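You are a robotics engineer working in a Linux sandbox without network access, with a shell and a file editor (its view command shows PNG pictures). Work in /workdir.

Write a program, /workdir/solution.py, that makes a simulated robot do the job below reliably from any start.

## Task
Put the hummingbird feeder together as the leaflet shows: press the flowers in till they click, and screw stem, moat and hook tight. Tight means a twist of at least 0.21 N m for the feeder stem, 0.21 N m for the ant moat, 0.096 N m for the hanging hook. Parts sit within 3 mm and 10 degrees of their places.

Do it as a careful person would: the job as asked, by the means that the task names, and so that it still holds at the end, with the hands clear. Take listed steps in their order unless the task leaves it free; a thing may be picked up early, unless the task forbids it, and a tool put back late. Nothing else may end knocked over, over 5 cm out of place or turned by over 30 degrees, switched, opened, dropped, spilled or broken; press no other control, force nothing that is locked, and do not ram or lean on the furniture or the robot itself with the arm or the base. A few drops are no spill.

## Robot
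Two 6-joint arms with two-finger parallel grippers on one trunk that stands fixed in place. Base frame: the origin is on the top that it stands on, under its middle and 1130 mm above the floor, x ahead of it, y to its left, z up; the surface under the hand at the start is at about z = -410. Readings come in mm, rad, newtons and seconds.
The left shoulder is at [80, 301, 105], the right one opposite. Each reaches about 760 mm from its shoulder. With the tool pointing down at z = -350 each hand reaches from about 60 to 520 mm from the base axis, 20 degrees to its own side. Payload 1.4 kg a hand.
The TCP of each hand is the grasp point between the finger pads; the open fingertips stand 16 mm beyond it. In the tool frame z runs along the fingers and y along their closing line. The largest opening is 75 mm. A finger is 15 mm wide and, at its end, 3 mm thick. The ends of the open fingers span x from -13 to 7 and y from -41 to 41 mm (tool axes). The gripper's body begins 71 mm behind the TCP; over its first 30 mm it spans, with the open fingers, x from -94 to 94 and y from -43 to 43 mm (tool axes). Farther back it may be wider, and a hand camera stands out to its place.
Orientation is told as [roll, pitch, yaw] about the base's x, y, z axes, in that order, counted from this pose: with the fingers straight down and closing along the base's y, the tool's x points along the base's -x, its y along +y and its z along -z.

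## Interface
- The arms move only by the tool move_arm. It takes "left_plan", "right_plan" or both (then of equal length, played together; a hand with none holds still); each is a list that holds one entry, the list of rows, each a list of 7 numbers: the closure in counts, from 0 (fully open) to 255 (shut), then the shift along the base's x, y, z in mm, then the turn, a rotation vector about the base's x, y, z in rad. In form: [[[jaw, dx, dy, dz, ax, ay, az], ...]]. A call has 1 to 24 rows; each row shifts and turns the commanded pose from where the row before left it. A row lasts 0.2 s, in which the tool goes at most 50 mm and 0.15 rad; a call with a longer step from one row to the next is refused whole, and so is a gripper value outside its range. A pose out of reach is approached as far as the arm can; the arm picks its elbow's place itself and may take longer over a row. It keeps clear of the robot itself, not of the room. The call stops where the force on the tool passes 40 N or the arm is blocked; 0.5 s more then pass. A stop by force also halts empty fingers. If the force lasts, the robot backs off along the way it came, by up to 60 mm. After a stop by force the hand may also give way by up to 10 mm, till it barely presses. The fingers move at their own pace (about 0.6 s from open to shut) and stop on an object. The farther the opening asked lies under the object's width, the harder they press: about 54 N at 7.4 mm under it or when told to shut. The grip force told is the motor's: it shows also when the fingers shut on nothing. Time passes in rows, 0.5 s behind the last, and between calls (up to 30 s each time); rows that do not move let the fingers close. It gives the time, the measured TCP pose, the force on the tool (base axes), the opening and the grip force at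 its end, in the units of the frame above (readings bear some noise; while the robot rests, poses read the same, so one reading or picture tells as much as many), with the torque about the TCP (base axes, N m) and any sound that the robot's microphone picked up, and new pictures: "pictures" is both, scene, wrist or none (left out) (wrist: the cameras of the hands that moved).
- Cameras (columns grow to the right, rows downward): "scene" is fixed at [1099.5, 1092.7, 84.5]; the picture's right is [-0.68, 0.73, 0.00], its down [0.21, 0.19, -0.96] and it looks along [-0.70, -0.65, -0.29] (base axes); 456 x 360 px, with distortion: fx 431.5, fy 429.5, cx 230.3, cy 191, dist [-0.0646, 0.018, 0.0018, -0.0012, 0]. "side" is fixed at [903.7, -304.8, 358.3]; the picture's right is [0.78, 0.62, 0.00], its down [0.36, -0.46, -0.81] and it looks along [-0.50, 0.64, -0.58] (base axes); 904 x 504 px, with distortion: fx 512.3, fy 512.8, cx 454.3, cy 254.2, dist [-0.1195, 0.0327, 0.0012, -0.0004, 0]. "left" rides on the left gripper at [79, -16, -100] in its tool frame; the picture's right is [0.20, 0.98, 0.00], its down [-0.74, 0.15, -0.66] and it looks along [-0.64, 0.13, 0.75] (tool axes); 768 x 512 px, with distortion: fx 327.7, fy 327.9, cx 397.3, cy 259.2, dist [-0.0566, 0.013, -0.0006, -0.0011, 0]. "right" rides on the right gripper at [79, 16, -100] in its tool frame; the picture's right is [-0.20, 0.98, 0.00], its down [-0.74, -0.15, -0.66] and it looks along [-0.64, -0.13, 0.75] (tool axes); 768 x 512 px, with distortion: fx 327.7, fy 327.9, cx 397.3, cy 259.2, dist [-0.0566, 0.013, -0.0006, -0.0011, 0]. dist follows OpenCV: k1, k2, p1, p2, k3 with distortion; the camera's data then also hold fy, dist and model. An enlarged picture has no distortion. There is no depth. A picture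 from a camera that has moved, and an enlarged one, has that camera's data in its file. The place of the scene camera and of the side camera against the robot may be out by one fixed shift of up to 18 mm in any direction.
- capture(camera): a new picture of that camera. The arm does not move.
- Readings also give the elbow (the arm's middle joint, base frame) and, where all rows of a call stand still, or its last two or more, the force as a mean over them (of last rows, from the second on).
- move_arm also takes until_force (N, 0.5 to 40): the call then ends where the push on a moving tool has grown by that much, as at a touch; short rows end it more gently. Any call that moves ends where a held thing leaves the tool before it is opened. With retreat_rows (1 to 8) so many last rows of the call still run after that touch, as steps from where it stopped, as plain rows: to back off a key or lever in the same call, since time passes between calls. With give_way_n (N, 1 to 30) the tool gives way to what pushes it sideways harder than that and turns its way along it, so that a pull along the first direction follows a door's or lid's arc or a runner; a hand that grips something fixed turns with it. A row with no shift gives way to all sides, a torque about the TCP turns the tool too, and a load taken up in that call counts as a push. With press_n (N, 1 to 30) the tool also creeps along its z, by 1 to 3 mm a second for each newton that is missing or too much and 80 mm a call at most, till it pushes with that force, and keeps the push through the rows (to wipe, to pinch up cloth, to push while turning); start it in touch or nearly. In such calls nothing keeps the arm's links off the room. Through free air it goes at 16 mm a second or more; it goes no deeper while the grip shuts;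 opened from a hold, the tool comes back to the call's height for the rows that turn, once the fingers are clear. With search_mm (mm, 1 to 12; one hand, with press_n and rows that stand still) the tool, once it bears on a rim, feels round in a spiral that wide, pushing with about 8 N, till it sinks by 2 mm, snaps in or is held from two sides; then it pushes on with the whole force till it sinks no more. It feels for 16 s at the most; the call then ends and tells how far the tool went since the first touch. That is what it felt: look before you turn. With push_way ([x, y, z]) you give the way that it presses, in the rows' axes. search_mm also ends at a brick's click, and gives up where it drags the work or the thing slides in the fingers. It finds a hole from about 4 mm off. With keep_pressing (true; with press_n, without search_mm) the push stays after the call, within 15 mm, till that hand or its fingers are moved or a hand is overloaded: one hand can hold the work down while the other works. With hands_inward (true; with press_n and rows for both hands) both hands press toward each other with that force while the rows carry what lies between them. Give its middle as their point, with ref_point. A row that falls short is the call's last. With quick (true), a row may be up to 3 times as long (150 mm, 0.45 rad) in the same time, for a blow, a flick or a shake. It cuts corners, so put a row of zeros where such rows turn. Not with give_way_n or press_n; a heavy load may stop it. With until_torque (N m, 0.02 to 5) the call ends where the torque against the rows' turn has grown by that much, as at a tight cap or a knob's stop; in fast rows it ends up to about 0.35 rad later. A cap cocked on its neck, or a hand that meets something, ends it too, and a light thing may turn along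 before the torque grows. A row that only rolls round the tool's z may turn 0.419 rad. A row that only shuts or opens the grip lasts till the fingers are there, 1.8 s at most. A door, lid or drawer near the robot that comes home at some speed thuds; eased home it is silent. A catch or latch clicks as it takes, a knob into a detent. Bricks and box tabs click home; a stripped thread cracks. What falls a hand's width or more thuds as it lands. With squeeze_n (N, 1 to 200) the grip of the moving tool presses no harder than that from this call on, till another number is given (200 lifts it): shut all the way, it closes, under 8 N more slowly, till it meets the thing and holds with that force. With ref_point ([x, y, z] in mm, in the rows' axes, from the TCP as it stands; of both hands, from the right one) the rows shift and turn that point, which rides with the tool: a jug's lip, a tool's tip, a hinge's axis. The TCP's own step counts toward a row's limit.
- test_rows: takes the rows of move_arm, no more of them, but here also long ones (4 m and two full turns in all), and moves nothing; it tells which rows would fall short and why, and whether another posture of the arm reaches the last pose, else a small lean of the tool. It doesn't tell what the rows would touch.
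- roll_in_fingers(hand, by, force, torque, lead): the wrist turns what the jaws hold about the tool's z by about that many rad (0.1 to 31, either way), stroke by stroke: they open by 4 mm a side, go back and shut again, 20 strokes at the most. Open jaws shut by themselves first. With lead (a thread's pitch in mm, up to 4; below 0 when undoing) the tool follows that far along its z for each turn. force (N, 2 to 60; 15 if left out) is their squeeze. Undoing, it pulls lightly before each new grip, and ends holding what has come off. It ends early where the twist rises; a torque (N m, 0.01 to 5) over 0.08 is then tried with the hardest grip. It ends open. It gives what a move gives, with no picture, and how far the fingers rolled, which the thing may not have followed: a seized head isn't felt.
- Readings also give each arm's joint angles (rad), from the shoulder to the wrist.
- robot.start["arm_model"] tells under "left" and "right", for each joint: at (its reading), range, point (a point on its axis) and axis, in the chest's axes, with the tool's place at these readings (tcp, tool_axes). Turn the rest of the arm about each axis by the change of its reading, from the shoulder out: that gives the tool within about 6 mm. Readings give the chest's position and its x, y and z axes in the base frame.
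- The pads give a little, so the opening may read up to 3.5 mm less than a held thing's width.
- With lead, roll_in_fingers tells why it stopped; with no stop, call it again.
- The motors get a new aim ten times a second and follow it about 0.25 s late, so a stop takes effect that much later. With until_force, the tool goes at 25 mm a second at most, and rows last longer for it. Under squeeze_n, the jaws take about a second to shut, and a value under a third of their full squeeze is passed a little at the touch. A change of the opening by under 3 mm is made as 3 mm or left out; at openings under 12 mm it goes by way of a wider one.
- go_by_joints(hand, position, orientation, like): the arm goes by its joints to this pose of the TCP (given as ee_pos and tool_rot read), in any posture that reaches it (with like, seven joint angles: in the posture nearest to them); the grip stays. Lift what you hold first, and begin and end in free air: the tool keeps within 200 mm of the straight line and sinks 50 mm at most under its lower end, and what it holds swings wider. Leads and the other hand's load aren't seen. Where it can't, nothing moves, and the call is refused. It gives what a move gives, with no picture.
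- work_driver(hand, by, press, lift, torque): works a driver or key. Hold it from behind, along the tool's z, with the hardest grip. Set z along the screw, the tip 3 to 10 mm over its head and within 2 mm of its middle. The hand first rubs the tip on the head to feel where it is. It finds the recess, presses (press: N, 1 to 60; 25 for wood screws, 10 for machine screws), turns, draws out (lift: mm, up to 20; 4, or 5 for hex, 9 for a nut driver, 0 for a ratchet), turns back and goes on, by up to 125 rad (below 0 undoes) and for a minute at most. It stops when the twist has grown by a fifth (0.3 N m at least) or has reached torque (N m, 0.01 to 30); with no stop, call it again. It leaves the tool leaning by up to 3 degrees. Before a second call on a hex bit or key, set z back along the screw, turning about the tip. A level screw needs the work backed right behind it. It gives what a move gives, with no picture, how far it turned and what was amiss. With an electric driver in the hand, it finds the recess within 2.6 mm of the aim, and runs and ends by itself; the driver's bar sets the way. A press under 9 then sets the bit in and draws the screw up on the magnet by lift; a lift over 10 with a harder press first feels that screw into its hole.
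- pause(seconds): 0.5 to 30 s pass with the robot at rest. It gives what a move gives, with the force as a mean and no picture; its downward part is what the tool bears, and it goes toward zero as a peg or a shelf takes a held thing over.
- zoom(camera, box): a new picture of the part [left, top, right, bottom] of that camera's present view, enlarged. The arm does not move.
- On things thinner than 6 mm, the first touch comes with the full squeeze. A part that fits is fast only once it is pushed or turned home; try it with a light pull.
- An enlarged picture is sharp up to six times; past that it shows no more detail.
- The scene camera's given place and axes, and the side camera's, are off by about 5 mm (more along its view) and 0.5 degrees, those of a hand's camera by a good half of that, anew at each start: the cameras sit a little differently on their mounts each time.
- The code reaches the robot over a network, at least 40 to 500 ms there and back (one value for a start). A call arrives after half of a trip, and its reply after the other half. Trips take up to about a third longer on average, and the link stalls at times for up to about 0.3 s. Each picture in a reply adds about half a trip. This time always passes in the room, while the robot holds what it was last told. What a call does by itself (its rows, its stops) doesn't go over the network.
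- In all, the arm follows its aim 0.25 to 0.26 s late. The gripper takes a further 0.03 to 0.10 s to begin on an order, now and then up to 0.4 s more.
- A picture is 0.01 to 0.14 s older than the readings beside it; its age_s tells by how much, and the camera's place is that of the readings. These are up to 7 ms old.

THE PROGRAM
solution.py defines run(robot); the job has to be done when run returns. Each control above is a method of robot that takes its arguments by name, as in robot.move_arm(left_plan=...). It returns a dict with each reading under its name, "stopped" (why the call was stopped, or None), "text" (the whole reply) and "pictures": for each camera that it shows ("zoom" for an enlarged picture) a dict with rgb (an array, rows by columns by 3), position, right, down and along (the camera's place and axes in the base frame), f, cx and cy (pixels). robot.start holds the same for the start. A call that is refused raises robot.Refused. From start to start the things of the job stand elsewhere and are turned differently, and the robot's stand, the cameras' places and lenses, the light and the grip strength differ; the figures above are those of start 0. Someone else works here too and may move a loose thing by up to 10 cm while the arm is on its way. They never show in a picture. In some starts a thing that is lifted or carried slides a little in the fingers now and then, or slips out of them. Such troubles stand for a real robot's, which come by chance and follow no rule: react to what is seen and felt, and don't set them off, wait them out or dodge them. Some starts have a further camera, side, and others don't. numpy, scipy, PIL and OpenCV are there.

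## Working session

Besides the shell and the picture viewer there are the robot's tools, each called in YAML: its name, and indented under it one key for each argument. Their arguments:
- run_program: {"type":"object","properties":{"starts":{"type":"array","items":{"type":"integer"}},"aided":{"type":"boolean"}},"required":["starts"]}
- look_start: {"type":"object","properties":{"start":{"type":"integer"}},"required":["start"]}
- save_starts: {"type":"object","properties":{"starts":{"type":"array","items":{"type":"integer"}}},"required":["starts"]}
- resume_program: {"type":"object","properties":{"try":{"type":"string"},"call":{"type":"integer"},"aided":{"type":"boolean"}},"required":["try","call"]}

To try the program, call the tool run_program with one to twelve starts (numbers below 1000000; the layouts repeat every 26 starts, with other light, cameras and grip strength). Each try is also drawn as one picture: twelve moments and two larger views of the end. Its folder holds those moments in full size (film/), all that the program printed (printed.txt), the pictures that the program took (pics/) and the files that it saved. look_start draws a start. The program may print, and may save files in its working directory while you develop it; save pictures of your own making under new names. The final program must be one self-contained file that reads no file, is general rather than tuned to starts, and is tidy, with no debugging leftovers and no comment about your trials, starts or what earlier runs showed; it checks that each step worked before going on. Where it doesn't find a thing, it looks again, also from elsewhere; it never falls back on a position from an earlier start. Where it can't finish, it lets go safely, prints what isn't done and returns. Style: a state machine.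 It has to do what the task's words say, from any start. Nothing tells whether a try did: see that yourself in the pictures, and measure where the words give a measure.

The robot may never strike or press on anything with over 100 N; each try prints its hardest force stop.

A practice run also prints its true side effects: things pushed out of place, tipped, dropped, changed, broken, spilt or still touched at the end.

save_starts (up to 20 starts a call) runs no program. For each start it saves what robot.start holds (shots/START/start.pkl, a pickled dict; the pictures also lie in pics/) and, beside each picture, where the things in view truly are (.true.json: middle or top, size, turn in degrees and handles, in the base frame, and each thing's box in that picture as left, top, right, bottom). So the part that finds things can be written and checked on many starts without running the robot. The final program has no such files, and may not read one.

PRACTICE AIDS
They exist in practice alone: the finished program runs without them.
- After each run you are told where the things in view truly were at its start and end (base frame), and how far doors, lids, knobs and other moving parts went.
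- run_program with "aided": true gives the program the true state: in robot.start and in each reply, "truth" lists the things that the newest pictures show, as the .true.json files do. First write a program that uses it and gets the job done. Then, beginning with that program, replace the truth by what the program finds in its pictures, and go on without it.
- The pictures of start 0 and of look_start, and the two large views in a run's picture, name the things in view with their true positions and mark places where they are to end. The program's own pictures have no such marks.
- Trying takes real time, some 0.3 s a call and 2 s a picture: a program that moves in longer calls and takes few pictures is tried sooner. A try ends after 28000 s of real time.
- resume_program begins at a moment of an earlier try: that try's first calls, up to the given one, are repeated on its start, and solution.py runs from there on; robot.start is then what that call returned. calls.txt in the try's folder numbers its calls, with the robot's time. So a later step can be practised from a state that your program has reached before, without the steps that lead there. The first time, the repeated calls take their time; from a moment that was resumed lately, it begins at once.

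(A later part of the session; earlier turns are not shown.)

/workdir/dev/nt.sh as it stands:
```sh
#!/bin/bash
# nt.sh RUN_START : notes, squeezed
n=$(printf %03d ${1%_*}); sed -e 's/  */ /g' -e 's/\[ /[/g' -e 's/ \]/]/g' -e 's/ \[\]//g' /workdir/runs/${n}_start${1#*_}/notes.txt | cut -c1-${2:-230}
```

```bash
cd /workdir/dev; wc -l p[0-9][0-9]_*.py; cat p90_job.py
```

```text
   118 p10_geom.py
   186 p20_parts.py
     9 p25_steps.py
   306 p30_vision.py
   124 p35_tumbled.py
   159 p40_arm.py
   204 p50_hand.py
    98 p60_survey.py
   195 p70_plan.py
   182 p80_bench.py
   596 p90_job.py
  2177 total

# ---------------------------------------------------------------- the job

State = enum.Enum("State", "SURVEY CHOOSE MAKE_ROOM SEEK APPROACH GRASP SET_DOWN CARRY INSERT "
                           "PRESS RELEASE REGRIP SCREW TIGHTEN CHECK RECOVER FINISH GIVE_UP END")

SETBACKS = 14                              # how many a step may meet with
TIME_LIMIT = 6000.0                        # seconds for the whole job
ROOM = 115                                 # how far the feeder must stand before the robot's shelf
STROKE = 1.7                               # how far the hand rolls to either side, in rad
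# Where to try next (mm along and across the heading) when a part does not go in.
PROBES = [(0, 0), (-1.2, 0), (0, 0), (1.2, 0), (0, -1.3), (0, 1.3), (-2.4, -0.6), (2.4, 0.6)]
# A lost part of these kinds is likely to have tumbled: it is sought standing only every so often.
DOUBT = {"flower": 4, "hook": 4, "stem": 2, "moat": 2}


class Job:
    """The state machine. Each state is a method that returns the next state."""

    def __init__(self, robot):
        self.robot = robot
        self.hand = Hand(robot)
        self.bench = None
        self.steps = list(STEPS)
        self.ports = list(PORTS)
        self.part = None                   # the part that the step is about
        self.seat = None                   # how it sits in the fingers, while it is carried
        self.grip = None
        self.grasp_at = None
        self.attitude = None               # its axes as it is to go in
        self.turned = None                 # how far it has been screwed, once it is on its stud
        self.station = np.zeros(3)         # where the feeder stood when the screwing began
        self.idle_twists = []
        self.seated = False
        self.setbacks = 0
        self.complaint = "the time is up"

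    def run(self):
        park_right_arm(self.robot)
        state = State.SURVEY
        while state is not State.END:
            note("==", state.name, self.part and self.part.kind)
            try:
                state = getattr(self, state.name.lower())()
            except (Setback, self.robot.Refused) as setback:
                note("SETBACK", setback)
                self.complaint = str(setback)
                self.setbacks += 1
                state = State.END if state in (State.FINISH, State.GIVE_UP) else State.RECOVER
            spent = self.setbacks > SETBACKS or self.hand.clock > TIME_LIMIT
            if spent and state is not State.END:
                state = State.GIVE_UP
        if self.steps:
            print(f"Not done: {', '.join(step.kind for step in self.steps)} ({self.complaint}).")
        else:
            print("The feeder is put together.")

    # ------------------------------------------------ helpers

    @property
    def step(self):
        return self.steps[0]

    @property
    def holding(self):
        return self.hand.closure > 250 and -4 < self.hand.opening - self.grip.width < 3 \
            and self.hand.opening > 1.2

    @property
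    def well_held(self):
        """Whether the part sits straight enough in the fingers to be fitted."""
        kind = self.part.kind
        return angle_between(self.seat.axis, -UP) < (0.65 if kind in ("flower", "shade") else 0.4) \
            and (kind == "flower" or self.grip is GRIPS[kind])

    def needs_room(self, wanted):
        """Whether the feeder should be moved: from under the shelf, or away from a small part."""
        bench = self.bench
        if bench.stud.pose.p[0] < SHELF[0] + ROOM:
            return self.setbacks < SETBACKS / 2
        tight = bench.hems_in(bench.loose, 105) or self.setbacks > 1 and bench.hems_in(wanted, 150)
        return tight and self.setbacks % 2 == 0 \
            and np.linalg.norm(bench.way_out(self.step.kind)) > 15

    def place(self, height):
        """Where the part's foot belongs when it is at a height over the dish's."""
        feeder = self.bench.feeder
        if self.step.kind != "flower":
            return feeder[0].pose(UP * height)
        cover = next(part for part in feeder if part.kind == "cover")
        return cover.pose(self.ports[0]) + UP * (height - self.step.entry)

    def tool_at(self, height, probe=(0, 0)):
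        """The tool's pose that has the part upright at a height over its place, or beside that."""
        tool = Pose(self.place(height), self.attitude) @ self.seat.inverse
        return tool.shifted(turn(UP * heading_of(tool)) @ [*probe, 0])

    def lower(self, probe, first, last):
        """Lowers the part step by step till it bears; returns the height that it has come to."""
        for height in np.linspace(first, last, int(first - last) // 4 + 2):
            self.hand.move(self.tool_at(height, probe), 2)
            self.part.pose = self.hand.pose @ self.seat
            reached = self.part.pose.p[2] - self.place(0)[2]
            note("  lower", probe, height, self.part.pose.p - self.place(0), truth(self.part), self.hand.sounds)
            if reached > height + 2.3:
                break
        self.feel_held()
        return reached

    def learn_depth(self, reached):
        """Learns how deep the part sits in the fingers from the height at which it bears."""
        hand, part, error = self.hand, self.part, self.step.entry - reached
        hand.relax()
        if abs(error) < (9.5 if part.small else 6):
            sight = part.middle - hand.pose(hand.build.mount.p)
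            self.seat = hand.pose.inverse @ (hand.pose @ self.seat).slid(sight, error)

    def travel(self, pose):
        """Takes the hand, with what it carries, to a pose in free air."""
        hand = self.hand
        if hand.off(pose.shifted(UP * (hand.pose.p[2] - pose.p[2]))) > 12:
            load = self.seat and Part(self.part.kind, self.seat)
            room = Room(hand, self.bench.obstacles, hand.opening, load)
            hand.go(room.route(pose.shifted(UP * 9), self.bench.floor))
        hand.come_down(pose)

    def views_from(self, outlooks):
        """Views from those outlooks that can be reached, which are varied after a setback."""
        hand, views = self.hand, []
        swing = self.setbacks % 5 * (-1) ** self.setbacks
        hand.set_opening(75)
        for bearing, distance, z, yaw, tilt in outlooks:
            pose = outlook_pose(hand, (bearing + 2 * swing, distance, z, yaw + 6 * swing, tilt))
            path = Room(hand, self.bench.things, hand.opening).route(pose, self.bench.floor)
            if path:
                hand.go(path + path[-1:] * 4)
                views.append(hand.look())
        return views

    def see_held(self, view):
        """Learns how the part sits in the fingers.

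        A picture hardly tells its depth in them, so that is kept unless a wide part has slid. Nor
        does it tell how the shiny hook leans.
        """
        self.feel_held()
        part, tool, best = self.part, self.hand.pose, None
        spin = 0.1 if part.kind in ("flower", "cover") else 0.01
        lean = 0.012 if self.grip is GRIPS["hook"] else 0.15
        for slack, shift, tilt in ((3, [1.5, 1.5, 0.05], 0.012),
                                   (12, [8, 8, 0.5 if part.small else 8], lean)):
            if best is None or best.share < 0.7:
                part.pose = tool @ self.seat
                result = fit(view, [part], self.bench.things, slack, shift, tilt, spin)
                note("   held", slack, result.share, (tool @ self.seat).step_to(result.pose)[:3], np.degrees((tool @ self.seat).step_to(result.pose)[3:5]), truth(part), result.pose.p - UP * TABLE_Z)
                if best is None or result.share > best.share + 0.12:
                    best = result
        if best.good:
            self.seat = tool.inverse @ best.pose
        part.pose = tool @ self.seat
        return best.good

    def see_fitted(self):
        """Whether the part is seen at its place on the feeder."""
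        hand, bench, part = self.hand, self.bench, self.part
        for rise in (0, 30):
            hand.lift(rise)
            view = hand.look()
            bench.see_feeder(view)
            trial = copy.copy(part)
            result = measure(view, trial, but(bench.things, part), 0, 0.05, 0.03)
            note("check", result.share, trial.pose.p - part.pose.p, np.degrees(trial.pose.axis[:2]), spot(view, [part], 3)[1], truth(part), truth(bench.feeder[0]))
            if result.good:
                if part.kind in ("ring", "flower"):
                    foot = trial.pose.p if part.kind == "ring" else part.pose.p
                    part.pose = Pose(foot, trial.pose.levelled().R)
                return True
        return spot(view, [part], 3)[1] > 0.1

    def feel_held(self):
        if not self.holding:
            raise Setback(f"the {self.part.kind} has slipped out of the fingers")

    def roll(self, first, last, stride, lead=0.0):
        """The postures that roll the upright hand about the part from one heading to another."""
        headings = np.linspace(first, last, int(abs(last - first) / stride) + 2)
        return self.hand.through(self.hand.goal, [
            grasp_pose(self.part, heading, 0).shifted(UP * lead * (heading - first) / 2 / np.pi)
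            for heading in headings])

    def stroke_ends(self):
        """The heading of the hand now, and at the start and at the end of a stroke."""
        outward = self.hand.bearing(self.part.pose.p)
        start = STROKE
        if self.part.kind == "hook":
            start -= (outward + STROKE - self.part.pose.spin) % np.pi
        return (outward + wrap(heading_of(self.hand.pose) - outward), outward + start,
                outward - STROKE + 0.06)

    def counter_creep(self):
        """The jaws drag the feeder a little at each grip, so they are aimed toward its station."""
        here = self.bench.feeder[0].pose.p
        if np.linalg.norm(self.station - here) > 15:
            self.station = here
        self.bench.shift_feeder(np.clip(0.3 * (self.station - here), -1.5, 1.5))

    def count_stroke(self, start):
        """Notes how far the part has turned since a heading, and where the feeder has slid to."""
        hand, part, angle = self.hand, self.part, start - self.stroke_ends()[0]
        self.turned += angle
        self.bench.shift_feeder(hand.pose(PAD_END) - part.pose.p)
        foot = part.pose.p - UP * PITCH * angle / 2 / np.pi
        part.pose = Pose(foot, turn(UP * heading_of(hand.pose)))

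    def let_go(self):
        self.hand.relax()
        self.hand.set_opening(self.grip.opening if self.grip else 75)
        self.seat = None

    def get_clear(self):
        if self.bench:
            level = self.bench.top + (80 if self.seat else 40)
            self.hand.lift(min(60, level - self.hand.pose.p[2]))

    # ------------------------------------------------ states

    def survey(self):
        self.bench = Bench(*survey(self.hand))
        note("bench", [(p.kind, truth(p)) for p in self.bench.things], [p.kind for p in self.bench.unseen])
        return State.CHOOSE

    def choose(self):
        """Picks the part for the next step; one that has gone missing is sought first."""
        if not self.steps:
            return State.FINISH
        parts, missing = ([part for part in group if part.kind == self.step.kind]
                          for group in (self.bench.loose, self.bench.unseen))
        if self.needs_room(parts + missing):
            return State.MAKE_ROOM
        if not parts or (missing and self.setbacks % 3 == 1):
            return State.SEEK
        self.part = min(parts, key=lambda part: (
            part.tries, not self.bench.lies_on_feeder(part), not part.upright, part.pose.p[0]))
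        self.part.tries += 1
        self.grip = grip_for(self.part)
        return State.APPROACH

    def make_room(self):
        """Takes the feeder by the stud on its top and moves it to a roomier place."""
        hand, bench, stud = self.hand, self.bench, self.bench.stud
        self.grip = grip_for(stud)
        hand.set_opening(self.grip.opening)
        pose = best_posture(hand, Room(hand, bench.obstacles, self.grip.opening),
                            grasp_choices(hand, stud), (0, 40))
        if pose is None:
            raise Setback("the hand cannot get at the feeder")
        self.travel(pose.shifted(UP * 25))
        seen = bench.see_feeder(hand.look())
        if not seen or np.linalg.norm(bench.stud.pose.p - stud.pose.p) > 10:
            raise Setback("the feeder is not where it was")
        pose, way = pose.shifted(bench.stud.pose.p - stud.pose.p), bench.way_out(self.step.kind)
        hand.settle(pose, 1.0)
        hand.set_opening(0)
        note("stud", hand.opening, way, truth(bench.feeder[0]))
        if not self.holding:
            raise Setback("the fingers missed the feeder")
        for shift, stride in ((UP * 8, 3), (way + UP * 8, 5), (way - UP * 2, 2)):
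            hand.move(pose.shifted(shift), stride)
            note("  shifted", hand.pose.p - pose.p, truth(bench.feeder[0]))
        bench.shift_feeder(hand.pose.p - pose.p)
        self.let_go()
        hand.lift(45)
        seen = bench.see_feeder(hand.look())
        if not seen or np.linalg.norm(bench.stud.pose.p - stud.pose.p - way) > 25:
            raise Setback("the feeder has not come along")
        self.setbacks += 1
        return State.CHOOSE

    def seek(self):
        """Looks all over the table, and from close by where the part was last or seems to be."""
        hand, bench = self.hand, self.bench
        part = [part for part in bench.unseen if part.kind == self.step.kind][-1]
        overview = self.views_from(OVERVIEW)
        if (self.setbacks + 1) % DOUBT.get(part.kind, 1) == 0 and bench.seek(overview, part.kind):
            return State.CHOOSE
        for _ in range(3):
            place = part.pose.p
            views = self.views_from(outlooks_round(hand, place, max(-270, bench.top + 45)))
            if not part.small and bench.seek(views, part.kind):
                return State.CHOOSE
            centre = stray_colour(views + overview, part, bench.things, bench.top + 20)
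            if centre is None:
                break
            if np.linalg.norm((centre - place)[:2]) < 70:
                if bench.seek_fallen(views, part, centre):
                    return State.CHOOSE
                break
            part.pose = standing(part.kind, centre).pose
        raise Setback(f"the {part.kind} is not in sight")

    def approach(self):
        """Brings the open hand over the part, looking at it from high up and then from close by."""
        hand, bench, part = self.hand, self.bench, self.part
        hand.set_opening(self.grip.opening)
        rise, pose = 80, None
        for _ in range(6):
            if rise == 80 or pose is None:
                room = Room(hand, but(bench.obstacles, part), self.grip.opening)
                pose = best_posture(hand, room, grasp_choices(hand, part))
                if pose is None:
                    if part.tries > 2:
                        bench.lose(part)
                    raise Setback(f"the hand cannot get at the {part.kind}")
            self.travel(pose.shifted(UP * min(rise, 130 * -pose.axis[2] - 25)))
            before, view = part.pose, hand.look()
            if part not in bench.see_loose(view, before.p):
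                bench.lose(part)
                raise Setback(f"the {part.kind} is not where it was")
            by_wire = self.grip is GRIPS["hook"]
            if by_wire:
                find_spin(hand.look_closer(view, part.middle, 40), part)
            shift = part.pose.p - before.p
            note("look", rise, shift, np.degrees(part.pose.spin), "yaw", np.degrees(wrap(heading_of(pose) - hand.bearing(pose.p))), "tilt", np.degrees(np.arcsin(-pose.R[2, 0])), truth(part))
            askew = by_wire and abs(wrap(heading_of(pose) - part.pose.spin, np.pi)) > 0.65
            if np.linalg.norm(shift) > (25 if rise == 80 else 6) or (askew and rise < 80):
                rise = 80
            elif rise == 80:
                rise, pose = 25, None
            else:
                self.grasp_at = pose.shifted(shift)
                return State.GRASP
        raise Setback(f"the {part.kind} does not keep its place")

    def grasp(self):
        """Takes the part, lifts it and sees how it sits in the fingers."""
        hand, part = self.hand, self.part
        hand.settle(self.grasp_at.shifted(UP * 11), 1.2)
        hand.move(self.grasp_at, 4)
        note("at grasp", hand.pose.step_to(self.grasp_at)[:3], truth(part))
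        if hand.pose.p[2] - self.grasp_at.p[2] > 7:
            raise Setback(f"something keeps the fingers from the {part.kind}")
        hand.shut()
        note("closed", hand.opening, truth(part))
        if not self.holding:
            self.bench.lose(part)
            raise Setback(f"the fingers missed the {part.kind}")
        if part.kind == "cover":
            part.show_ports()
        if self.grip is GRIPS["hook"]:
            part.pose = Pose(part.pose.p, turn(UP * heading_of(hand.pose)))
        seat, hold = hand.pose.inverse @ part.pose, UP * self.grip.z
        if not part.upright:                   # the jaws have squared it, and they centre it
            seat = seat.turned(turn_onto(seat.axis, unit(seat.axis * [1, 0, 1])), seat(hold))
        self.seat = seat.shifted((self.grasp_at.inverse(part.pose(hold)) - seat(hold)) * [0, 1, 0])
        self.bench.loose.remove(part)
        self.hand.lift(45)
        seen = self.see_held(hand.look())
        return State.CARRY if self.well_held and (seen or not part.small) else State.SET_DOWN

    def set_down(self):
        """Puts a badly held part down within easy reach, as upright as may be, to take it anew."""
        hand, bench, part = self.hand, self.bench, self.part
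        room = Room(hand, bench.obstacles, self.grip.opening)
        held = Part(part.kind, self.seat)
        pose = best_posture(hand, room, rest_choices(hand, held, bench.obstacles))
        if pose is None:
            raise Setback(f"there is no room to set the {part.kind} down")
        self.travel(pose.shifted(UP * 15))
        self.feel_held()
        for depth in (-1, 2, 5):
            hand.move(pose.shifted(-UP * depth), 2)
            note("  set", depth, (hand.pose @ self.seat).p - UP * TABLE_Z, np.degrees(angle_between((hand.pose @ self.seat).axis, UP)), "tilt", np.degrees(np.arcsin(-pose.R[2, 0])), truth(part))
            if hand.pose.p[2] > pose.p[2] - depth + 1.5:
                break
        part.pose = hand.pose @ self.seat
        self.let_go()
        if angle_between(part.pose.axis, UP) < part.tipping:
            part.pose = Pose([*part.pose.p[:2], TABLE_Z], part.pose.levelled().R)
            bench.loose.append(part)
        else:
            bench.lose(part)
        self.setbacks += 1
        self.complaint = f"the {part.kind} cannot be held straight"
        hand.lift(60)
        note("  left", truth(part))
        return State.CHOOSE

    def carry(self):
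        """Brings the part over its place and finds the feeder there."""
        hand, bench, step = self.hand, self.bench, self.step
        near = [part for part in bench.things if step.kind != "flower" or part.kind != "cover"]
        room = Room(hand, near, self.grip.width + 8)
        for aside in ((0, 0, 0), (0, 0, 0), (30, 90, 20), (30, -90, 20)):
            place = self.place(step.home)
            pose = best_posture(hand, room, place_choices(hand, self.seat, Pose(place)))
            if pose is None:
                raise Setback(f"the hand cannot bring the {step.kind} to its place")
            self.travel(pose.shifted(UP * (bench.top + 22 - place[2]) + aside))
            view = hand.look()
            self.see_held(view)
            seen = bench.see_feeder(view, [self.part])
            if seen and np.linalg.norm(self.place(step.home) - place) < 15:
                self.attitude = self.part.pose.levelled().R
                return State.INSERT
        raise Setback("the feeder is not where it was")

    def insert(self):
        """Lowers the part till it bears, and tries again close by if it did not go in.

        A small part goes in by only a little, so it is first set on the rim for comparison.
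        """
        hand, bench, step, part = self.hand, self.bench, self.step, self.part
        hand.sounds = ""
        if part.small:
            rim = (0, max(5, part.radius / 3))
            hand.come_down(self.tool_at(step.entry + 9, rim))
            self.learn_depth(self.lower(rim, step.entry + 2, step.entry - 13))
        for probe in PROBES:
            hand.come_down(self.tool_at(step.entry + 9))
            view, before = hand.look(), self.place(0)
            self.see_held(view)
            bench.see_feeder(view, [part])
            if np.linalg.norm(self.place(0) - before) > 10:
                raise Setback("the feeder is not where it was")
            if part.small:
                view = hand.look_closer(view, self.place(step.entry + 4), 20)
                bench.see_feeder(view, [part], close=True)
            hand.settle(self.tool_at(step.entry + 2, probe), 0.6)
            reached = self.lower(probe, step.entry - 2.5, step.rest - 4)
            if -5 < reached - step.rest < min(6, 0.5 * (step.entry - step.rest)):
                return State.PRESS if step.kind == "flower" else State.RELEASE
            hand.relax()
            if not part.small:
                self.learn_depth(reached)
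        raise Setback(f"the {part.kind} does not go in")

    def press(self):
        """Presses a flower in till it clicks."""
        hand = self.hand
        hand.relax()
        joints = hand.joints
        for force in range(10, 70, 5):
            if "snap" in hand.sounds or not hand.follow([joints] * 3, press=force):
                break
            note("  press", force, hand.push, (hand.pose @ self.seat).p - self.place(0), truth(self.part), hand.sounds)
        for _ in range(2):                     # eases off without a pull, which could undo it
            hand.relax()
            note("  eased", hand.push, (hand.pose @ self.seat).p - self.place(0), truth(self.part))
        if "snap" not in hand.sounds:
            raise Setback("the flower does not click")
        return State.RELEASE

    def release(self):
        """Leaves the part on the feeder."""
        part = self.part
        part.pose = Pose(self.place(self.step.rest), part.pose.levelled().R)
        self.let_go()
        self.bench.feeder.append(part)
        self.hand.lift(45)
        if not self.step.twist:
            return State.CHECK
        self.turned, self.seated, self.idle_twists = 0.0, False, []
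        return State.REGRIP

    def regrip(self):
        """Rolls the open hand back and takes a new grip on the part that is being screwed."""
        hand, part = self.hand, self.part
        now, start, _ = self.stroke_ends()
        pose = grasp_pose(part, start, 0)
        if hand.pose.p[2] > pose.p[2] + 15:
            self.travel(pose.shifted(UP * 40))
        else:
            hand.go(self.roll(now, start, 0.135))
            hand.come_down(pose)
        view, before = hand.look(), part.pose.p
        if not self.bench.see_feeder(view) or np.linalg.norm(part.pose.p - before) > 10:
            raise Setback("the feeder is not where it was")
        self.bench.see_feeder(hand.look_closer(view, part.pose(UP * self.grip.z), 30), close=True)
        self.counter_creep()
        pose = grasp_pose(part, start, 0)
        hand.settle(pose, 1.0)
        hand.set_opening(0)
        note("regrip", hand.opening, hand.pose.step_to(pose)[:3], truth(part), (self.station - part.pose.p)[:2])
        if not self.holding:
            raise Setback(f"the fingers missed the {part.kind}")
        return State.TIGHTEN if self.seated else State.SCREW

    def screw(self):
        """Turns the part to the end of the stroke, or till it meets its seat."""
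        hand, part = self.hand, self.part
        to_go = 2 * np.pi * (self.step.rest - self.step.home) / PITCH - self.turned
        if to_go < -6 * np.pi:
            raise Setback(f"the {part.kind} does not come to its seat")
        stride, twist = (0.075, 0.15) if to_go > 2.2 * np.pi else (0.05, 0.1)
        now, _, end = self.stroke_ends()
        path = self.roll(now, end, stride, PITCH)
        if not path:
            raise Setback("the hand cannot roll that far")
        hand.follow(path[:1] * 2, press=16, until_force=5)
        hand.follow(path[:1] * 2, press=16)
        for first in range(0, len(path), 24):
            if not self.seated:
                self.seated = not hand.follow(path[first:first + 24], press=16, until_torque=twist)
                self.idle_twists += [] if self.seated else [hand.twist]
                note("  stroke", self.seated, hand.twist, (hand.pose(PAD_END) - part.pose(UP * self.grip.z)), np.degrees(hand.pose.axis[:2]), truth(part), truth(self.bench.feeder[0]), hand.sounds)
        hand.relax()
        self.count_stroke(now)
        if self.seated:
            return State.TIGHTEN
        self.let_go()
        return State.REGRIP

    def tighten(self):
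        """Bears down, so that the dish does not turn along, and twists till it is tight."""
        hand, step = self.hand, self.step
        idle = np.clip(np.median(self.idle_twists or [0.05]), 0.02, 0.15)
        now, _, end = self.stroke_ends()
        path, twists = self.roll(now, min(now, max(end - 0.1, now - 0.9)), 0.025), []
        if not path:
            raise Setback("the hand cannot roll that far")
        hand.follow(path[:1] * 2, press=16)
        press = 28.0
        for joints in path:
            hand.follow([joints] * 2, press=press)
            press = np.clip(press + 0.3 * (31 - hand.push), 20, 50)
            twists.append(hand.twist - idle)
            note("  tighten", twists[-1], (hand.joints - hand.aim)[5] * 1000, truth(self.part), truth(self.bench.feeder[0]), hand.sounds, press, hand.push)
            twist = np.median(twists[-5:]) if len(twists) >= 5 else 0.0
            if twist > step.twist + 0.07 or (len(twists) >= 9 and twist < 0.04):
                break
        hand.follow([hand.joints] * 2, press=0.75 * press)
        hand.follow([hand.goal] * 2)
        self.count_stroke(now)
        if "crack" in hand.sounds:
            self.complaint = f"the thread of the {step.kind} has cracked"
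            return State.GIVE_UP
        self.seated = len(twists) < 9 or twist >= 0.04
        if not self.seated and now - end > 0.6:
            return State.SCREW
        self.let_go()
        if twist <= step.twist + 0.07:
            return State.REGRIP
        note("tight after", self.turned / 2 / np.pi, "idle", idle)
        self.hand.lift(45)
        return State.CHECK

    def check(self):
        """Sees whether the part is at its place, and ticks the step off."""
        step, part = self.step, self.part
        part.pose = Pose(self.place(step.home), part.pose.R)
        if not self.see_fitted() and not step.twist:
            self.bench.lose(part)
            raise Setback(f"the {part.kind} is not on the feeder")
        if part.kind == "flower":
            self.ports.pop(0)
        self.steps.pop(0)
        self.part, self.turned, self.setbacks = None, None, 0
        return State.CHOOSE

    def recover(self):
        """Gets clear after a setback and takes the step up again."""
        self.hand.relax()
        empty = self.hand.opening < 1.2
        if self.bench is None:
            return State.SURVEY
        if self.seat and self.holding:
            self.get_clear()
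            return State.CARRY if self.well_held and self.setbacks % 3 else State.SET_DOWN
        if self.seat:
            note("LOST", truth(self.part), self.hand.pose.p - UP * TABLE_Z)
            self.part.pose = self.hand.pose @ self.seat
            self.bench.lose(self.part)
        self.let_go()
        self.get_clear()
        if self.turned is not None and (
                empty or self.turned == 0 and (self.setbacks % 4 == 3 or not self.see_fitted())):
            self.bench.lose(self.part)
            self.turned = None
        return State.CHOOSE if self.turned is None else State.REGRIP

    def finish(self):
        self.travel(outlook_pose(self.hand, OVERVIEW[0]))
        return State.END

    def give_up(self):
        """Sets down what the hand holds and gets clear."""
        if self.seat and self.holding:
            with contextlib.suppress(Setback):
                self.set_down()
        self.let_go()
        self.get_clear()
        return State.END


def run(robot):
    Job(robot).run()
```

```bash
cd /workdir/dev; ./nt.sh 35_355 200 | grep -n -E "CHECK stem|INSERT stem|tight after|LOST|SETBACK" | head -30; ls /workdir/runs | grep 035; ls /workdir/runs/035_start355
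```

```text
296:[318] SETBACK the flower has slipped out of the fingers
298:[319] LOST T(462 569 z5 y49 t0) [424.47 496.54 155.11]
435:[487] == INSERT stem
523:[606] tight after 3.05 idle 0.05
524:[607] == CHECK stem
541:[622] SETBACK the arm was stopped on its way
543:[623] LOST T(312 727 z0 y70 t0) [322.18 677.4 213.39]
552:[643] SETBACK the hand cannot get at the shade
556:[648] SETBACK the hand cannot get at the shade
560:[653] SETBACK the hand cannot get at the shade
566:[670] SETBACK the hand cannot get at the shade
570:[674] SETBACK the hand cannot get at the shade
574:[678] SETBACK the hand cannot get at the shade
580:[694] SETBACK the hand cannot get at the shade
584:[698] SETBACK the hand cannot get at the shade
588:[702] SETBACK the hand cannot get at the shade
594:[718] SETBACK the hand cannot get at the shade
598:[722] SETBACK the hand cannot get at the shade
602:[726] SETBACK the hand cannot get at the shade
608:[742] SETBACK the hand cannot get at the shade
612:[746] SETBACK the hand cannot get at the shade
035_start352
035_start353
035_start354
035_start355
035_start356
035_start357
035_start358
035_start359
035_start360
035_start361
035_start362
035_start363
calls.pkl
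calls.txt
film
film.png
notes.txt
pics
printed.txt
solution.py
```

```bash
cd /workdir/dev; cat p70_plan.py p80_bench.py
```

```text
# ---------------------------------------------------------------- planning

# How a part is held: distance of the hold from its axis, height of the fingertips on it, width
# there, opening on the way, and the tilt of the hand that suits it best.
Grip = namedtuple("Grip", "offset z width opening tilt")
GRIPS = {
    "ring": Grip(88.2, 1.0, 4, 16, 0.0), "guard": Grip(0, 5.5, 26, 42, 0.0),
    "cover": Grip(0, 12.5, 28, 44, 0.0), "flower": Grip(0, 13.0, 24, 33, 0.3),
    "stem": Grip(0, 68.0, 22, 40, 0.0), "shade": Grip(0, 26.5, 26, 42, 0.0),
    "moat": Grip(0, 11.0, 48, 64, 0.0), "hook": Grip(0, 42.0, 3.6, 44, 0.2),
    "stud": Grip(0, 2.0, 5.8, 24, 0.0),
}
# The same for a part that has tumbled; z is the point of its axis that the fingers close on.
HOLDS = {kind: grip._replace(z=grip.z + 4) for kind, grip in GRIPS.items()} | {
    "stem": Grip(0, 52.0, 10, 32, 0.0), "hook": Grip(0, 6.5, 20, 38, 0.0)}
CAMERA_ARM = np.array(list(itertools.product((-15, 98), (-32, 6), (-128, -88))))
SHELF = (170, -45)                         # front and underside of the top that the robot stands on
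WRIST = circle(33, 0, 8).repeat(2, 0) + np.tile([(-44, 0, -100), (-44, 0, -170)], (8, 1))


def planes(points):
    return np.unique(ConvexHull(points).equations.round(3), axis=0)


class Room:
    """Tells how far the hand, with what it holds, stays from some parts and from the table."""

    def __init__(self, hand, parts, opening, load=None):
        self.hand = hand
        self.clouds = [(part, part.pose(surface(part.kind))) for part in parts]
        self.pieces = [*hand_pieces(opening), CAMERA_ARM, WRIST]
        if load is not None:
            rim = circle(load.radius, 0, 12) * 1.04
            self.pieces.append(load.pose(np.vstack([rim, rim + UP * load.height])))
        self.planes = [planes(piece) for piece in self.pieces]

    def gaps(self, joints):
        """The gap between each piece of the hand and the parts, in mm; last, that of the wrist."""
        tool = self.hand.build.tool(joints)
        near = [cloud for part, cloud in self.clouds
                if np.linalg.norm(part.middle - tool([0, 0, -60])) < part.size + 210]
        points = np.vstack([*near, [[0, 0, 1e4]]])
        local = tool.inverse(points)
        gaps = [np.max(local @ faces[:, :3].T + faces[:, 3], 1).min() for faces in self.planes]
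        _, centres, axes = self.hand.chain.frames(joints)
        forearm = (centres[2] + 2 * centres[3]) / 3
        motors = np.array([centres[3], centres[4] + 25 * axes[4], forearm])
        return np.r_[gaps, np.linalg.norm(points[:, None] - motors, axis=2).min() - 58]

    def cramp(self, joints):
        """A price for a posture in which the hand works close to things; inf if it hits them."""
        tool = self.hand.build.tool(joints)
        gaps = self.gaps(joints)
        fingers, rest = gaps[1:3].min(), np.delete(gaps, [1, 2]).min()
        corners = tool(np.vstack([HOUSING, CAMERA_ARM]))
        if tool(np.vstack(self.pieces[1:5]))[:, 2].min() < TABLE_Z:
            return np.inf
        rest = min(rest, corners[:, 2].min() - TABLE_Z)
        if fingers < -2 or rest < 5 or self.headroom(joints) < 12:
            return np.inf
        leaflet = np.min(corners[:, 0] + 0.8 * (corners[:, 2] - TABLE_Z)) - 240
        stretch = max(0, 0.75 - joints[2])
        return (1 / np.clip(fingers, 1.5, 6) + 3 * max(0, 1.5 - fingers) + 4 / min(rest, 30)
                + max(0, -leaflet) / 15 + 4 * stretch ** 2)

    def headroom(self, joints):
        """The gap between the hand, the elbow or the wrist and the top that the robot stands on."""
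        x, _, z = self.hand.build.tool(joints)(np.vstack([HOUSING, CAMERA_ARM, WRIST])).T
        motors = np.maximum(0, self.hand.chain.frames(joints)[1][2:4] - [SHELF[0], 0, 0])
        return min(np.maximum(x - SHELF[0], SHELF[1] - z).min(),
                   np.min(np.hypot(motors[:, 0], motors[:, 2]) - [52, 48]))

    def free(self, path, floor):
        corners = np.vstack(self.pieces)
        return all(self.hand.build.tool(joints)(corners)[:, 2].min() > floor
                   and self.gaps(joints).min() > 14 for joints in path)

    def route(self, pose, floor):
        """Postures that take the hand to a pose, over floor and whatever is in the way."""
        hand = self.hand
        start, goal = hand.pose, hand.posture(pose)
        if goal is None:
            return []
        low, high = sorted([start.p[2], pose.p[2]])
        least = min(6, self.headroom(hand.joints) - 2)
        for level in [*np.arange(high, 0, 15), *np.arange(high - 15, low, -15)]:
            up = hand.line(hand.joints, start.shifted(UP * max(0, level - start.p[2])), 22)
            down = hand.line(goal, pose.shifted(UP * max(0, level - pose.p[2])), 18)
            if up and down:
                across = hand.sweep(up[-1], down[-1])
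                path = up + up[-1:] + across + down[::-1] + [goal]
                if self.free(across, floor) and min(map(self.headroom, path)) > least:
                    return path
        return []


def best_posture(hand, room, choices, rises=(0, 25, 70)):
    """Of some (price, tool pose) choices, the cheapest that can be reached from above."""
    best = (np.inf, None)
    for price, pose in sorted(choices, key=lambda choice: choice[0]):
        if price + 0.3 >= best[0]:
            break
        joints, worst = hand.guess(pose), 0.0
        for rise in rises:
            joints = hand.build.solve(pose.shifted(UP * rise), joints, margin=0.12)
            worst = np.inf if joints is None else max(worst, room.cramp(joints))
            if price + worst >= best[0]:
                break
        else:
            best = (price + worst, pose)
    return best[1]


def grip_for(part):
    return (GRIPS if part.upright else HOLDS)[part.kind]


def grasp_pose(part, heading, tilt, side=1):
    """The tool's pose on a part; the jaws close across the heading."""
    grip, corner = grip_for(part), 3 * abs(np.sin(tilt))
    R = turn(UP * heading) @ turn([0, -tilt, 0]) @ DOWNWARD
    point = part.pose(UP * grip.z + side * grip.offset * R[:, 1] @ part.pose.R * [1, 1, 0])
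    if part.upright:
        point[2] += corner
    else:
        point += 5 * R[:, 2]
        point[2] = max(point[2], max(part.lowest, TABLE_Z) + 1 + corner)
    return Pose(point - R @ PAD_END, R)


def grasp_choices(hand, part):
    """(price, tool pose) for the ways in which a part can be taken."""
    spin, axis = part.pose.spin, part.pose.axis
    headings = {"ring": spin + np.radians(np.arange(0, 360, 60)),
                "flower": spin + np.radians(np.arange(18, 360, 36)),
                "hook": spin + np.radians(np.add.outer([0, 180], [-30, -15, 0, 15, 30]).ravel())}
    outward = hand.bearing(part.pose.p)
    headings = headings.get(part.kind, outward + np.radians(np.arange(-105, 106, 15)))
    if abs(axis[2]) < 0.96 and part.kind != "ring":
        about = np.add.outer([0, np.pi], np.arange(-3, 4) * 0.22).ravel()
        headings = np.arctan2(axis[1], axis[0]) + about
    for heading in headings[np.abs(wrap(headings - outward)) < 2.0]:
        for tilt in np.radians(np.arange(-15 if part.upright else -40, 61, 5)):
            for side in (1, -1) if part.kind == "ring" else (1,):
                pose = grasp_pose(part, heading, tilt, side)
                if part.upright:
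                    askew = abs(np.sin(heading - spin)) if part.kind == "hook" else 0
                    price = 1.5 * abs(tilt - GRIPS[part.kind].tilt) + askew
                else:
                    askew = abs(pose.R[:, 1] @ axis)
                    price = 2 * angle_between(pose.axis, -axis) + 2 * askew + 6 * askew ** 2
                yield price + 0.15 * abs(wrap(heading - outward)), pose


def place_choices(hand, seat, place):
    """(price, tool pose) for putting a held part at a place, turned any way about its axis."""
    tool = Pose(place.p, turn_onto(UP, place.axis)) @ seat.inverse
    for yaw in np.radians(np.arange(-105, 106, 15)):
        yield 0.15 * abs(yaw), tool.turned(
            turn(place.axis * (hand.bearing(place.p) + yaw - heading_of(tool))), place.p)


def free_spots(hand, radius, others):
    """(price, place) for the roomiest places on the table within easy reach."""
    points = np.vstack([part.pose(surface(part.kind)) for part in others])[:, :2]
    spots = []
    for bearing, distance in itertools.product(np.radians(range(-50, 51, 10)), range(320, 441, 40)):
        place = hand.chain.points[0] * [1, 1, 0] + turn(UP * bearing) @ [distance, 0, TABLE_Z]
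        nearest = np.linalg.norm(points - place[:2], axis=1).min()
        free = min(nearest, place[0] - TABLE[0, 0]) - radius
        spots += [(40 / min(free, 100) + max(0, 390 - place[0]) / 30, place)] if free > 25 else []
    return sorted(spots, key=lambda entry: entry[0])[:12]


def rest_choices(hand, held, others):
    """(price, tool pose) for setting a held part, given in tool axes, down on a free spot.

    What cannot be stood up is laid down with its top toward the arm, for a better grasp.
    """
    for crowding, place in free_spots(hand, held.radius, others):
        for price, pose in place_choices(hand, held.pose, Pose(place)):
            back = rotvec(turn_onto(pose.axis, -UP))
            leans = np.linalg.norm(back) - np.array([0, 0.3, 0.6, 0.75, 0.9])
            laid = [lean for lean in leans if lean > held.tipping + 0.25]
            stood = [] if laid and held.kind == "flower" else np.linspace(0, 0.7 * held.tipping, 4)
            for lean in [*stood, *laid]:
                leaning = pose.turned(turn(unit(back) * lean), place)
                part = Part(held.kind, leaning @ held.pose)
                x, y, _ = part.pose.axis @ turn(UP * hand.bearing(place))
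                awkward = 3 * lean / held.tipping
                if lean in laid:
                    astray = abs(np.arctan2(abs(y), x) - 2.2)
                    awkward = 5 + lean + 8 * max(0, lean - 1.5) + 2 * astray
                yield price + crowding + awkward, leaning.shifted(UP * (TABLE_Z - part.lowest))

# ---------------------------------------------------------------- what stands where

HOLDER_LIFT = 5.0                          # how high the flowers stand in their holder
NUDGE = 115.0                              # how far someone may have moved a thing


def standing(kind, place):
    return Part(kind, Pose([*place[:2], TABLE_Z + (HOLDER_LIFT if kind == "flower" else 0)]))


class Bench:
    """The feeder so far, the loose parts whose places are known, and those yet to be found."""

    def __init__(self, views, landmarks):
        self.feeder = [part for part in landmarks if part.kind == "dish"]
        self.loose = but(landmarks, *self.feeder)
        self.holder = []
        found = [part.kind for part in landmarks]
        self.unseen = [standing(step.kind, TABLE.mean(0))
                       for step in STEPS if step.kind not in found]
        if not self.feeder:
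            raise Setback("the dish is not in sight")
        for kind in dict.fromkeys(part.kind for part in self.unseen):
            self.seek(views, kind)

    @property
    def things(self):
        return self.feeder + self.loose

    @property
    def obstacles(self):
        return self.things + self.holder

    @property
    def top(self):
        """The height of the feeder as it is so far."""
        return max(part.pose.p[2] + part.height for part in self.feeder)

    @property
    def floor(self):
        """The height above which no loose part is met, wherever it may have been moved."""
        parts = self.loose + self.unseen + self.feeder[:1]
        return TABLE_Z + 14 + max(part.height for part in parts)

    @property
    def stud(self):
        return Part("stud", Pose([*self.feeder[0].pose.p[:2], self.top - 10]))

    def distance(self, part):
        """How far a part is from the feeder's axis."""
        return np.linalg.norm((part.middle - self.feeder[0].middle)[:2])

    def lies_on_feeder(self, part):
        return self.distance(part) < 90 and part.lowest > TABLE_Z + 8

    def hems_in(self, parts, reach):
        """Whether a small one of the parts is on the table within reach of the feeder's axis."""
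        return any(part.small and self.distance(part) < reach and not self.lies_on_feeder(part)
                   for part in parts)

    def way_out(self, kind):
        """The shift that takes the feeder past the other things to a roomy place before the robot.

        Parts of the kind that are missing count as being where they were last.
        """
        here = self.feeder[0].pose.p
        others = self.loose + self.holder + [part for part in self.unseen if part.kind == kind]
        points = np.vstack([UP] + [part.pose(surface(part.kind)) for part in others
                                   if not self.lies_on_feeder(part)])

        def merit(shift):
            gaps = np.linalg.norm((points - np.linspace(here, here + shift, 6)[:, None])[..., :2],
                                  axis=-1)
            bump = np.max(np.minimum(gaps[0], 100) - gaps, initial=0)
            return min(gaps[-1].min(), 140) - 3 * bump - 0.05 * np.linalg.norm(shift)

        places = itertools.product(range(320, 381, 20), range(240, 421, 20), [here[2]])
        return max((place - here for place in places), key=merit)

    def found(self, part, view):
        if part.upright:
            part.pose = part.pose.levelled(part.middle)
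            if part.kind in MARKS:
                find_spin(view, part)
            if part.kind == "flower" and abs(part.pose.p[2] - TABLE_Z - HOLDER_LIFT) < 2:
                self.holder = [standing("socket", part.pose.p)] + [
                    old for old in self.holder if np.linalg.norm(old.pose.p - part.pose.p) > 20]
        if part in self.unseen:
            self.unseen.remove(part)
            self.loose.append(part)

    def lose(self, part):
        self.feeder, self.loose = but(self.feeder, part), but(self.loose, part)
        self.unseen.append(standing(part.kind, part.middle))

    def seek(self, views, kind):
        """Seeks the unseen parts of a kind, standing upright anywhere; tells if any is found."""
        alike = [part for part in self.unseen if part.kind == kind]
        view = search(views, alike[0], self.things)
        if view:
            self.found(alike[0], view)
            for view in [view, *views]:
                self.seek_near(view, [p for p in alike if p in self.unseen], alike[0].pose.p)
        return view is not None

    def seek_fallen(self, views, part, centre):
        """Seeks a part in any pose about a centre; tells whether it is found."""
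        if not find_attitude(views, part, self.things, centre):
            return False
        if part.upright and any(np.linalg.norm((socket.middle - part.middle)[:2]) < 9
                                for socket in self.holder):
            part.pose = standing(part.kind, part.middle).pose
        self.found(part, max(views, key=lambda view: view.frames(centre, -20)))
        return True

    def seek_near(self, view, parts, place=None):
        """Seeks parts round a place, or else round their own; returns those that it finds."""
        seen = []
        for part in parts:
            known = but(self.things, *but(parts, *seen))
            trial = copy.copy(part) if place is None else standing(part.kind, place)
            if measure(view.without(known), trial, known, NUDGE).good:
                part.pose = trial.pose
                self.found(part, view)
                seen.append(part)
            elif place is not None:
                break
        return seen

    def see_loose(self, view, place):
        """Measures the loose parts round a place anew; returns those that are seen."""
        near = [part for part in self.loose if np.linalg.norm(part.pose.p - place) < 170
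                and view.frames(part.middle, 0)]
        upright = [part for part in near if part.upright]
        seen = [part for part in upright if measure(view, part, but(self.things, part), 8).good]
        for part in seen:
            self.found(part, view)
        seen += self.seek_near(view, but(upright, *seen))
        seen += [part for part in but(near, *upright)
                 if see_tumbled(view, part, but(self.things, part))]
        return seen + self.seek_near(view, [p for p in self.unseen if p.kind == "flower"], place)

    def see_feeder(self, view, held=(), close=False):
        """Measures the feeder anew and tells whether it is seen.

        The ring and the shade have some play. So the ring counts only where too little else is in
        sight, and so does the shade once the moat is on.
        """
        first = self.feeder[0].pose
        seats = [first.inverse @ part.pose for part in self.feeder]
        playing = ["ring"] + ["shade" for part in self.feeder if part.kind == "moat"]
        core = [part for part in self.feeder if part.kind not in playing]
        cover = [part for part in core if part.kind == "cover"]
        for radius in (0,) if close else (0, 20, NUDGE):
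            start = first
            if radius:
                start = first.shifted(spot(view.without(held), self.feeder, radius)[0])
                self.put_feeder(start, seats)
                if cover:
                    trial = copy.copy(cover[0])
                    find_spin(view, trial)
                    start = start.turned(trial.pose.R @ cover[0].pose.R.T)
            for parts, sink in ((core, 0.05), (self.feeder, 2.0))[:1 if close else 2]:
                self.put_feeder(start, seats)
                result = fit(view, parts, [*but(self.things, *parts), *held], 1.5 if close else 5,
                             np.array([3, 3, sink]), 0.002, 0.002 if close or not cover else 0.06)
                note("   feeder", radius, close, len(parts), result.share, round(result.length), first.step_to(result.pose)[:3], np.degrees(first.step_to(result.pose)[5]), truth(core[0]))
                if result.good and result.length > (15 if close else 80):
                    pose = result.pose.levelled(result.pose(UP * 50))
                    self.put_feeder(pose.shifted(UP * (first.p[2] - pose.p[2])), seats)
                    return True
            self.put_feeder(first, seats)
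        return False

    def shift_feeder(self, shift):
        for part in self.feeder:
            part.pose = part.pose.shifted(shift * [1, 1, 0])

    def put_feeder(self, pose, seats):
        for part, seat in zip(self.feeder, seats):
            part.pose = pose @ seat
```

```bash
cd /workdir/dev; ./nt.sh 35_355 200 | sed -n 435,530p
```

```text
[487] == INSERT stem
[488] down [0.89 0.4 0.4] [4. 1. -5. 6. 3. 6.] [-1. 1. -1. -1. -1. -1.]
[489] lower (0, 5) 64.00 [-1.1 4.94 64.08] T(310 350 z65 y109 t0) 
[490] lower (0, 5) 60.25 [-1.81 4.81 60.83] T(310 350 z62 y109 t1) 
[491] lower (0, 5) 56.50 [-1.97 4.9 60.31] T(310 350 z62 y109 t1) 
[493] down [0.42 -0.42 0.05] [4. 1. -7. 9. 4. 6.] [-1. 1. -1. -1. -1. -1.]
[494] held 3 0.92 [0.16 0.53 -0.] [0.49 -0.45] T(312 346 z70 y109 t1) [296.19 340.59 70.95]
[494] feeder 0 False 9 0.73 1125 [0.1 -0.15 0.] 0.05 T(312 346 z0 y74 t0)
[495] feeder 0 True 9 0.98 498 [0. 0.21 0.01] 0.07 T(312 346 z0 y74 t0)
[496] down [0.11 0.37 -0.02] [4. 1. -7. 11. 3. 6.] [-1. 1. -1. -1. -1. -1.]
[497] lower (0, 0) 59.50 [-0.1 -0.43 59.97] T(313 345 z60 y109 t1) 
[498] lower (0, 0) 56.67 [-0.15 -0.48 56.49] T(313 346 z56 y109 t1) 
[499] lower (0, 0) 53.83 [0.31 -0.21 55.86] T(313 346 z56 y110 t1) 
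[500] lower (0, 0) 51.00 [0.31 -0.5 55.45] T(313 346 z56 y110 t1) 
[500] == RELEASE stem
[503] == REGRIP stem
[505] down [-1.33 -0.96 0.1] [4. 0. -6. 9. 3. 6.] [-1. 1. -1. -1. -1. -1.]
[506] feeder 0 False 10 0.73 1008 [-0.64 0.71 0.] -0.11 T(312 346 z0 y74 t0)
[507] feeder 0 True 10 0.96 657 [-0.35 0.09 0.01] 0.06 T(312 346 z0 y74 t0)
[508] down [-0.4 -1.07 1.12] [3. 1. -4. 9. 1. 7.] [-1. 1. -1. -1. -1. -1.]
[509] down [1.56 0.45 0.1] [4. -1. -1. 7. 0. 7.] [-1. 1. -1. -1. -1. -1.]
[510] down [0.68 0.04 -0.08] [4. -1. -1. 6. -1. 7.] [-1. 1. -1. -1. -1. -1.]
[511] regrip 20.50 [-0.02 0.1 0.87] T(312 345 z55 y110 t0) [0. 0.]
[511] == SCREW stem
[514] stroke False 0.07 [-0.15 -0.97 -2.81] [-0.23 -0.74] T(311 346 z55 y13 t0) T(311 346 z0 y73 t0) 
[515] stroke False 0.05 [-4.82 -4.02 -3.19] [-0.84 -1.1] T(311 346 z54 y-81 t0) T(311 346 z0 y73 t0) 
[518] == REGRIP stem
[521] down [1.66 0.55 1.47] [0. 0. 0. 0. 0. 0.] [-1. 1. -1. -1. -1. -1.]
[522] feeder 0 False 10 0.85 1293 [0.41 2.13 0.] -0.82 T(311 346 z0 y73 t0)
[523] feeder 0 True 10 0.93 744 [-0.31 0.12 0.02] 0.02 T(311 346 z0 y73 t0)
[524] down [0.53 -0.29 0.77] [2. -4. 1. 1. 3. 4.] [-1. 1. -1. -1. -1. -1.]
[525] regrip 20.80 [0.45 -0.22 0.82] T(311 346 z55 y-80 t0) [0.79 0.07]
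[525] == SCREW stem
[528] stroke False 0.05 [-0.58 -0.54 -2.53] [-0.53 -0.66] T(310 346 z54 y-176 t0) T(310 346 z0 y73 t0) 
[529] stroke False 0.12 [-4.79 -2.36 -3.1] [-0.97 -0.71] T(310 346 z54 y91 t0) T(310 346 z0 y73 t0) 
[532] == REGRIP stem
[535] down [0.6 -0.48 2.96] [0. 0. 0. 0. 0. 0.] [-1. 1. -1. -1. -1. -1.]
[536] feeder 0 False 10 0.84 1263 [0.84 1.59 0.] -0.82 T(312 347 z0 y72 t0)
[537] feeder 0 True 10 0.92 735 [-0.36 0.05 0.02] 0.09 T(312 347 z0 y72 t0)
[538] down [-0.18 -0.17 1.67] [2. -6. 2. 5. 1. 0.] [-1. 1. -1. -1. -1. -1.]
[539] regrip 20.80 [-1.92 -0.97 1.65] T(313 348 z54 y91 t0) [0.43 -0.37]
[539] == SCREW stem
[542] stroke False 0.07 [1.58 -0.1 -3.56] [0.12 -0.33] T(313 348 z54 y-6 t0) T(313 348 z0 y72 t0) 
[543] stroke False 0.05 [-2.56 -1.95 -3.92] [-0.39 -0.61] T(313 348 z53 y-99 t0) T(313 348 z0 y72 t0) 
[546] == REGRIP stem
[549] down [0.25 0.49 1.41] [0. 0. 0. 0. 0. 0.] [-1. 1. -1. -1. -1. -1.]
[550] feeder 0 False 10 0.87 1338 [1.21 1.27 0.] -0.89 T(313 348 z0 y72 t0)
[551] feeder 0 True 10 0.94 762 [-0.3 0.02 0.02] 0.05 T(313 348 z0 y72 t0)
[552] down [0.64 0.54 0.82] [-1. -3. 4. -3. -0. -1.] [-1. 1. -1. -1. -1. -1.]
[553] regrip 20.50 [-0.23 -0. 1.] T(313 348 z54 y-99 t0) [-0.97 -0.96]
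[553] == SCREW stem
[556] stroke False 0.05 [-0.76 -0.34 -2.77] [-0.56 -0.17] T(313 348 z53 y164 t0) T(313 348 z0 y71 t0) 
[557] stroke False 0.03 [-4.13 -1.38 -3.17] [-0.6 -0.32] T(313 348 z53 y70 t0) T(313 348 z0 y71 t0) 
[560] == REGRIP stem
[563] down [0.97 0.27 1.67] [0. 0. 0. 0. 0. 0.] [-1. 1. -1. -1. -1. -1.]
[564] feeder 0 False 10 0.85 1295 [1.41 1.04 0.] -0.84 T(313 348 z0 y71 t0)
[565] feeder 0 True 10 0.94 735 [-0.36 0.05 0.02] 0.07 T(313 348 z0 y71 t0)
[566] down [-0.13 -0.02 1.17] [3. -4. 4. -2. 3. 6.] [-1. 1. -1. -1. -1. -1.]
[567] regrip 20.80 [-0.48 0.04 1.2] T(312 348 z53 y70 t0) [-0.48 -1.4]
[567] == SCREW stem
[570] stroke False 0.04 [-0.97 0.31 -3.23] [-0.11 -0.27] T(312 348 z53 y5 t0) T(312 348 z0 y71 t0) 
[571] stroke False 0.02 [-0.71 -1.65 -3.23] [-0.2 -0.53] T(312 348 z52 y-63 t0) T(312 348 z0 y71 t0) 
[572] stroke False 0.06 [-4.14 -1.79 -3.54] [-0.69 -0.66] T(312 348 z52 y-120 t0) T(312 348 z0 y70 t0) 
[575] == REGRIP stem
[578] down [0.48 -0.08 2.11] [0. 0. 0. 0. 0. 0.] [-1. 1. -1. -1. -1. -1.]
[579] feeder 0 False 10 0.85 1272 [0.34 1.19 0.] -0.37 T(312 348 z0 y70 t0)
[580] feeder 0 True 10 0.94 741 [-0.29 0.05 0.02] 0.04 T(312 348 z0 y70 t0)
[581] down [0.72 -0.18 1.17] [2. -5. 2. 4. 3. 2.] [-1. 1. -1. -1. -1. -1.]
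[582] regrip 20.50 [0.14 -0.27 2.17] T(312 348 z52 y-120 t0) [-0.17 -1.38]
[582] == SCREW stem
[585] stroke False 0.05 [-1.03 1.18 -3.99] [-0.34 -0.19] T(311 349 z52 y175 t0) T(311 349 z0 y69 t0) 
[586] ! ['stopped in row 24 (left hand): the torque grew by the amount asked; the commanded pose is now the measured one']
[586] stroke True -0.04 [-1.05 0.62 -2.38] [-0.12 -0.02] T(311 349 z52 y109 t0) T(311 349 z0 y70 t0) 
[587] == TIGHTEN stem
[589] tighten -0.07 -9.03 T(311 349 z52 y109 t0) T(311 349 z0 y70 t0) 31.75 18.50
[590] tighten 0.01 10.68 T(311 349 z52 y109 t0) T(311 349 z0 y70 t0) 34.24 22.70
[591] tighten 0.10 18.46 T(311 348 z52 y108 t0) T(311 348 z0 y69 t0) 35.83 25.70
[592] tighten 0.15 23.36 T(311 348 z52 y107 t0) T(311 348 z0 y69 t0) 37.00 27.10
[593] tighten 0.15 23.03 T(311 348 z52 y106 t0) T(311 348 z0 y69 t0) 37.63 28.90
[594] tighten 0.17 24.33 T(311 348 z52 y105 t0) T(311 348 z0 y69 t0) 38.26 28.90
[595] tighten 0.18 22.80 T(311 348 z52 y103 t0) T(311 348 z0 y69 t0) 38.68 29.60
[596] tighten 0.19 29.69 T(311 348 z52 y102 t0) T(311 348 z0 y69 t0) 39.40 28.60
[597] tighten 0.21 23.94 T(311 348 z52 y101 t0) T(311 348 z0 y69 t0) 39.49 30.70
[598] tighten 0.25 26.43 T(311 348 z52 y100 t0) T(311 348 z0 y69 t0) 39.76 30.10
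[599] tighten 0.29 26.22 T(311 348 z52 y99 t0) T(311 348 z0 y68 t0) 40.00 30.20
[600] tighten 0.27 29.29 T(311 348 z52 y98 t0) T(311 348 z0 y68 t0) 40.66 28.80
[601] tighten 0.33 27.40 T(310 348 z52 y97 t0) T(310 348 z0 y68 t0) 40.51 31.50
[602] tighten 0.30 29.44 T(310 347 z52 y97 t0) T(310 347 z0 y68 t0) 40.84 29.90
[606] tight after 3.05 idle 0.05
[607] == CHECK stem
[608] feeder 0 False 10 0.74 1134 [0.57 -0.2 0.01] -2.68 T(310 347 z0 y68 t0)
[608] check 0.99 [-0.15 0.14 0.] [-0.16 0.29] 0.17 T(310 347 z52 y97 t0) T(310 347 z0 y68 t0)
[608] == CHOOSE None
[608] == APPROACH shade
[611] down [1.27 2.64 1.42] [0. 0. 0. 0. 0. 0.] [-1. 1. -1. -1. -1. -1.]
[612] look 80 [-1.07 0.72 0.32] -0.00 yaw 0.00 tilt 20.00 T(312 734 z0 y68 t0)
```

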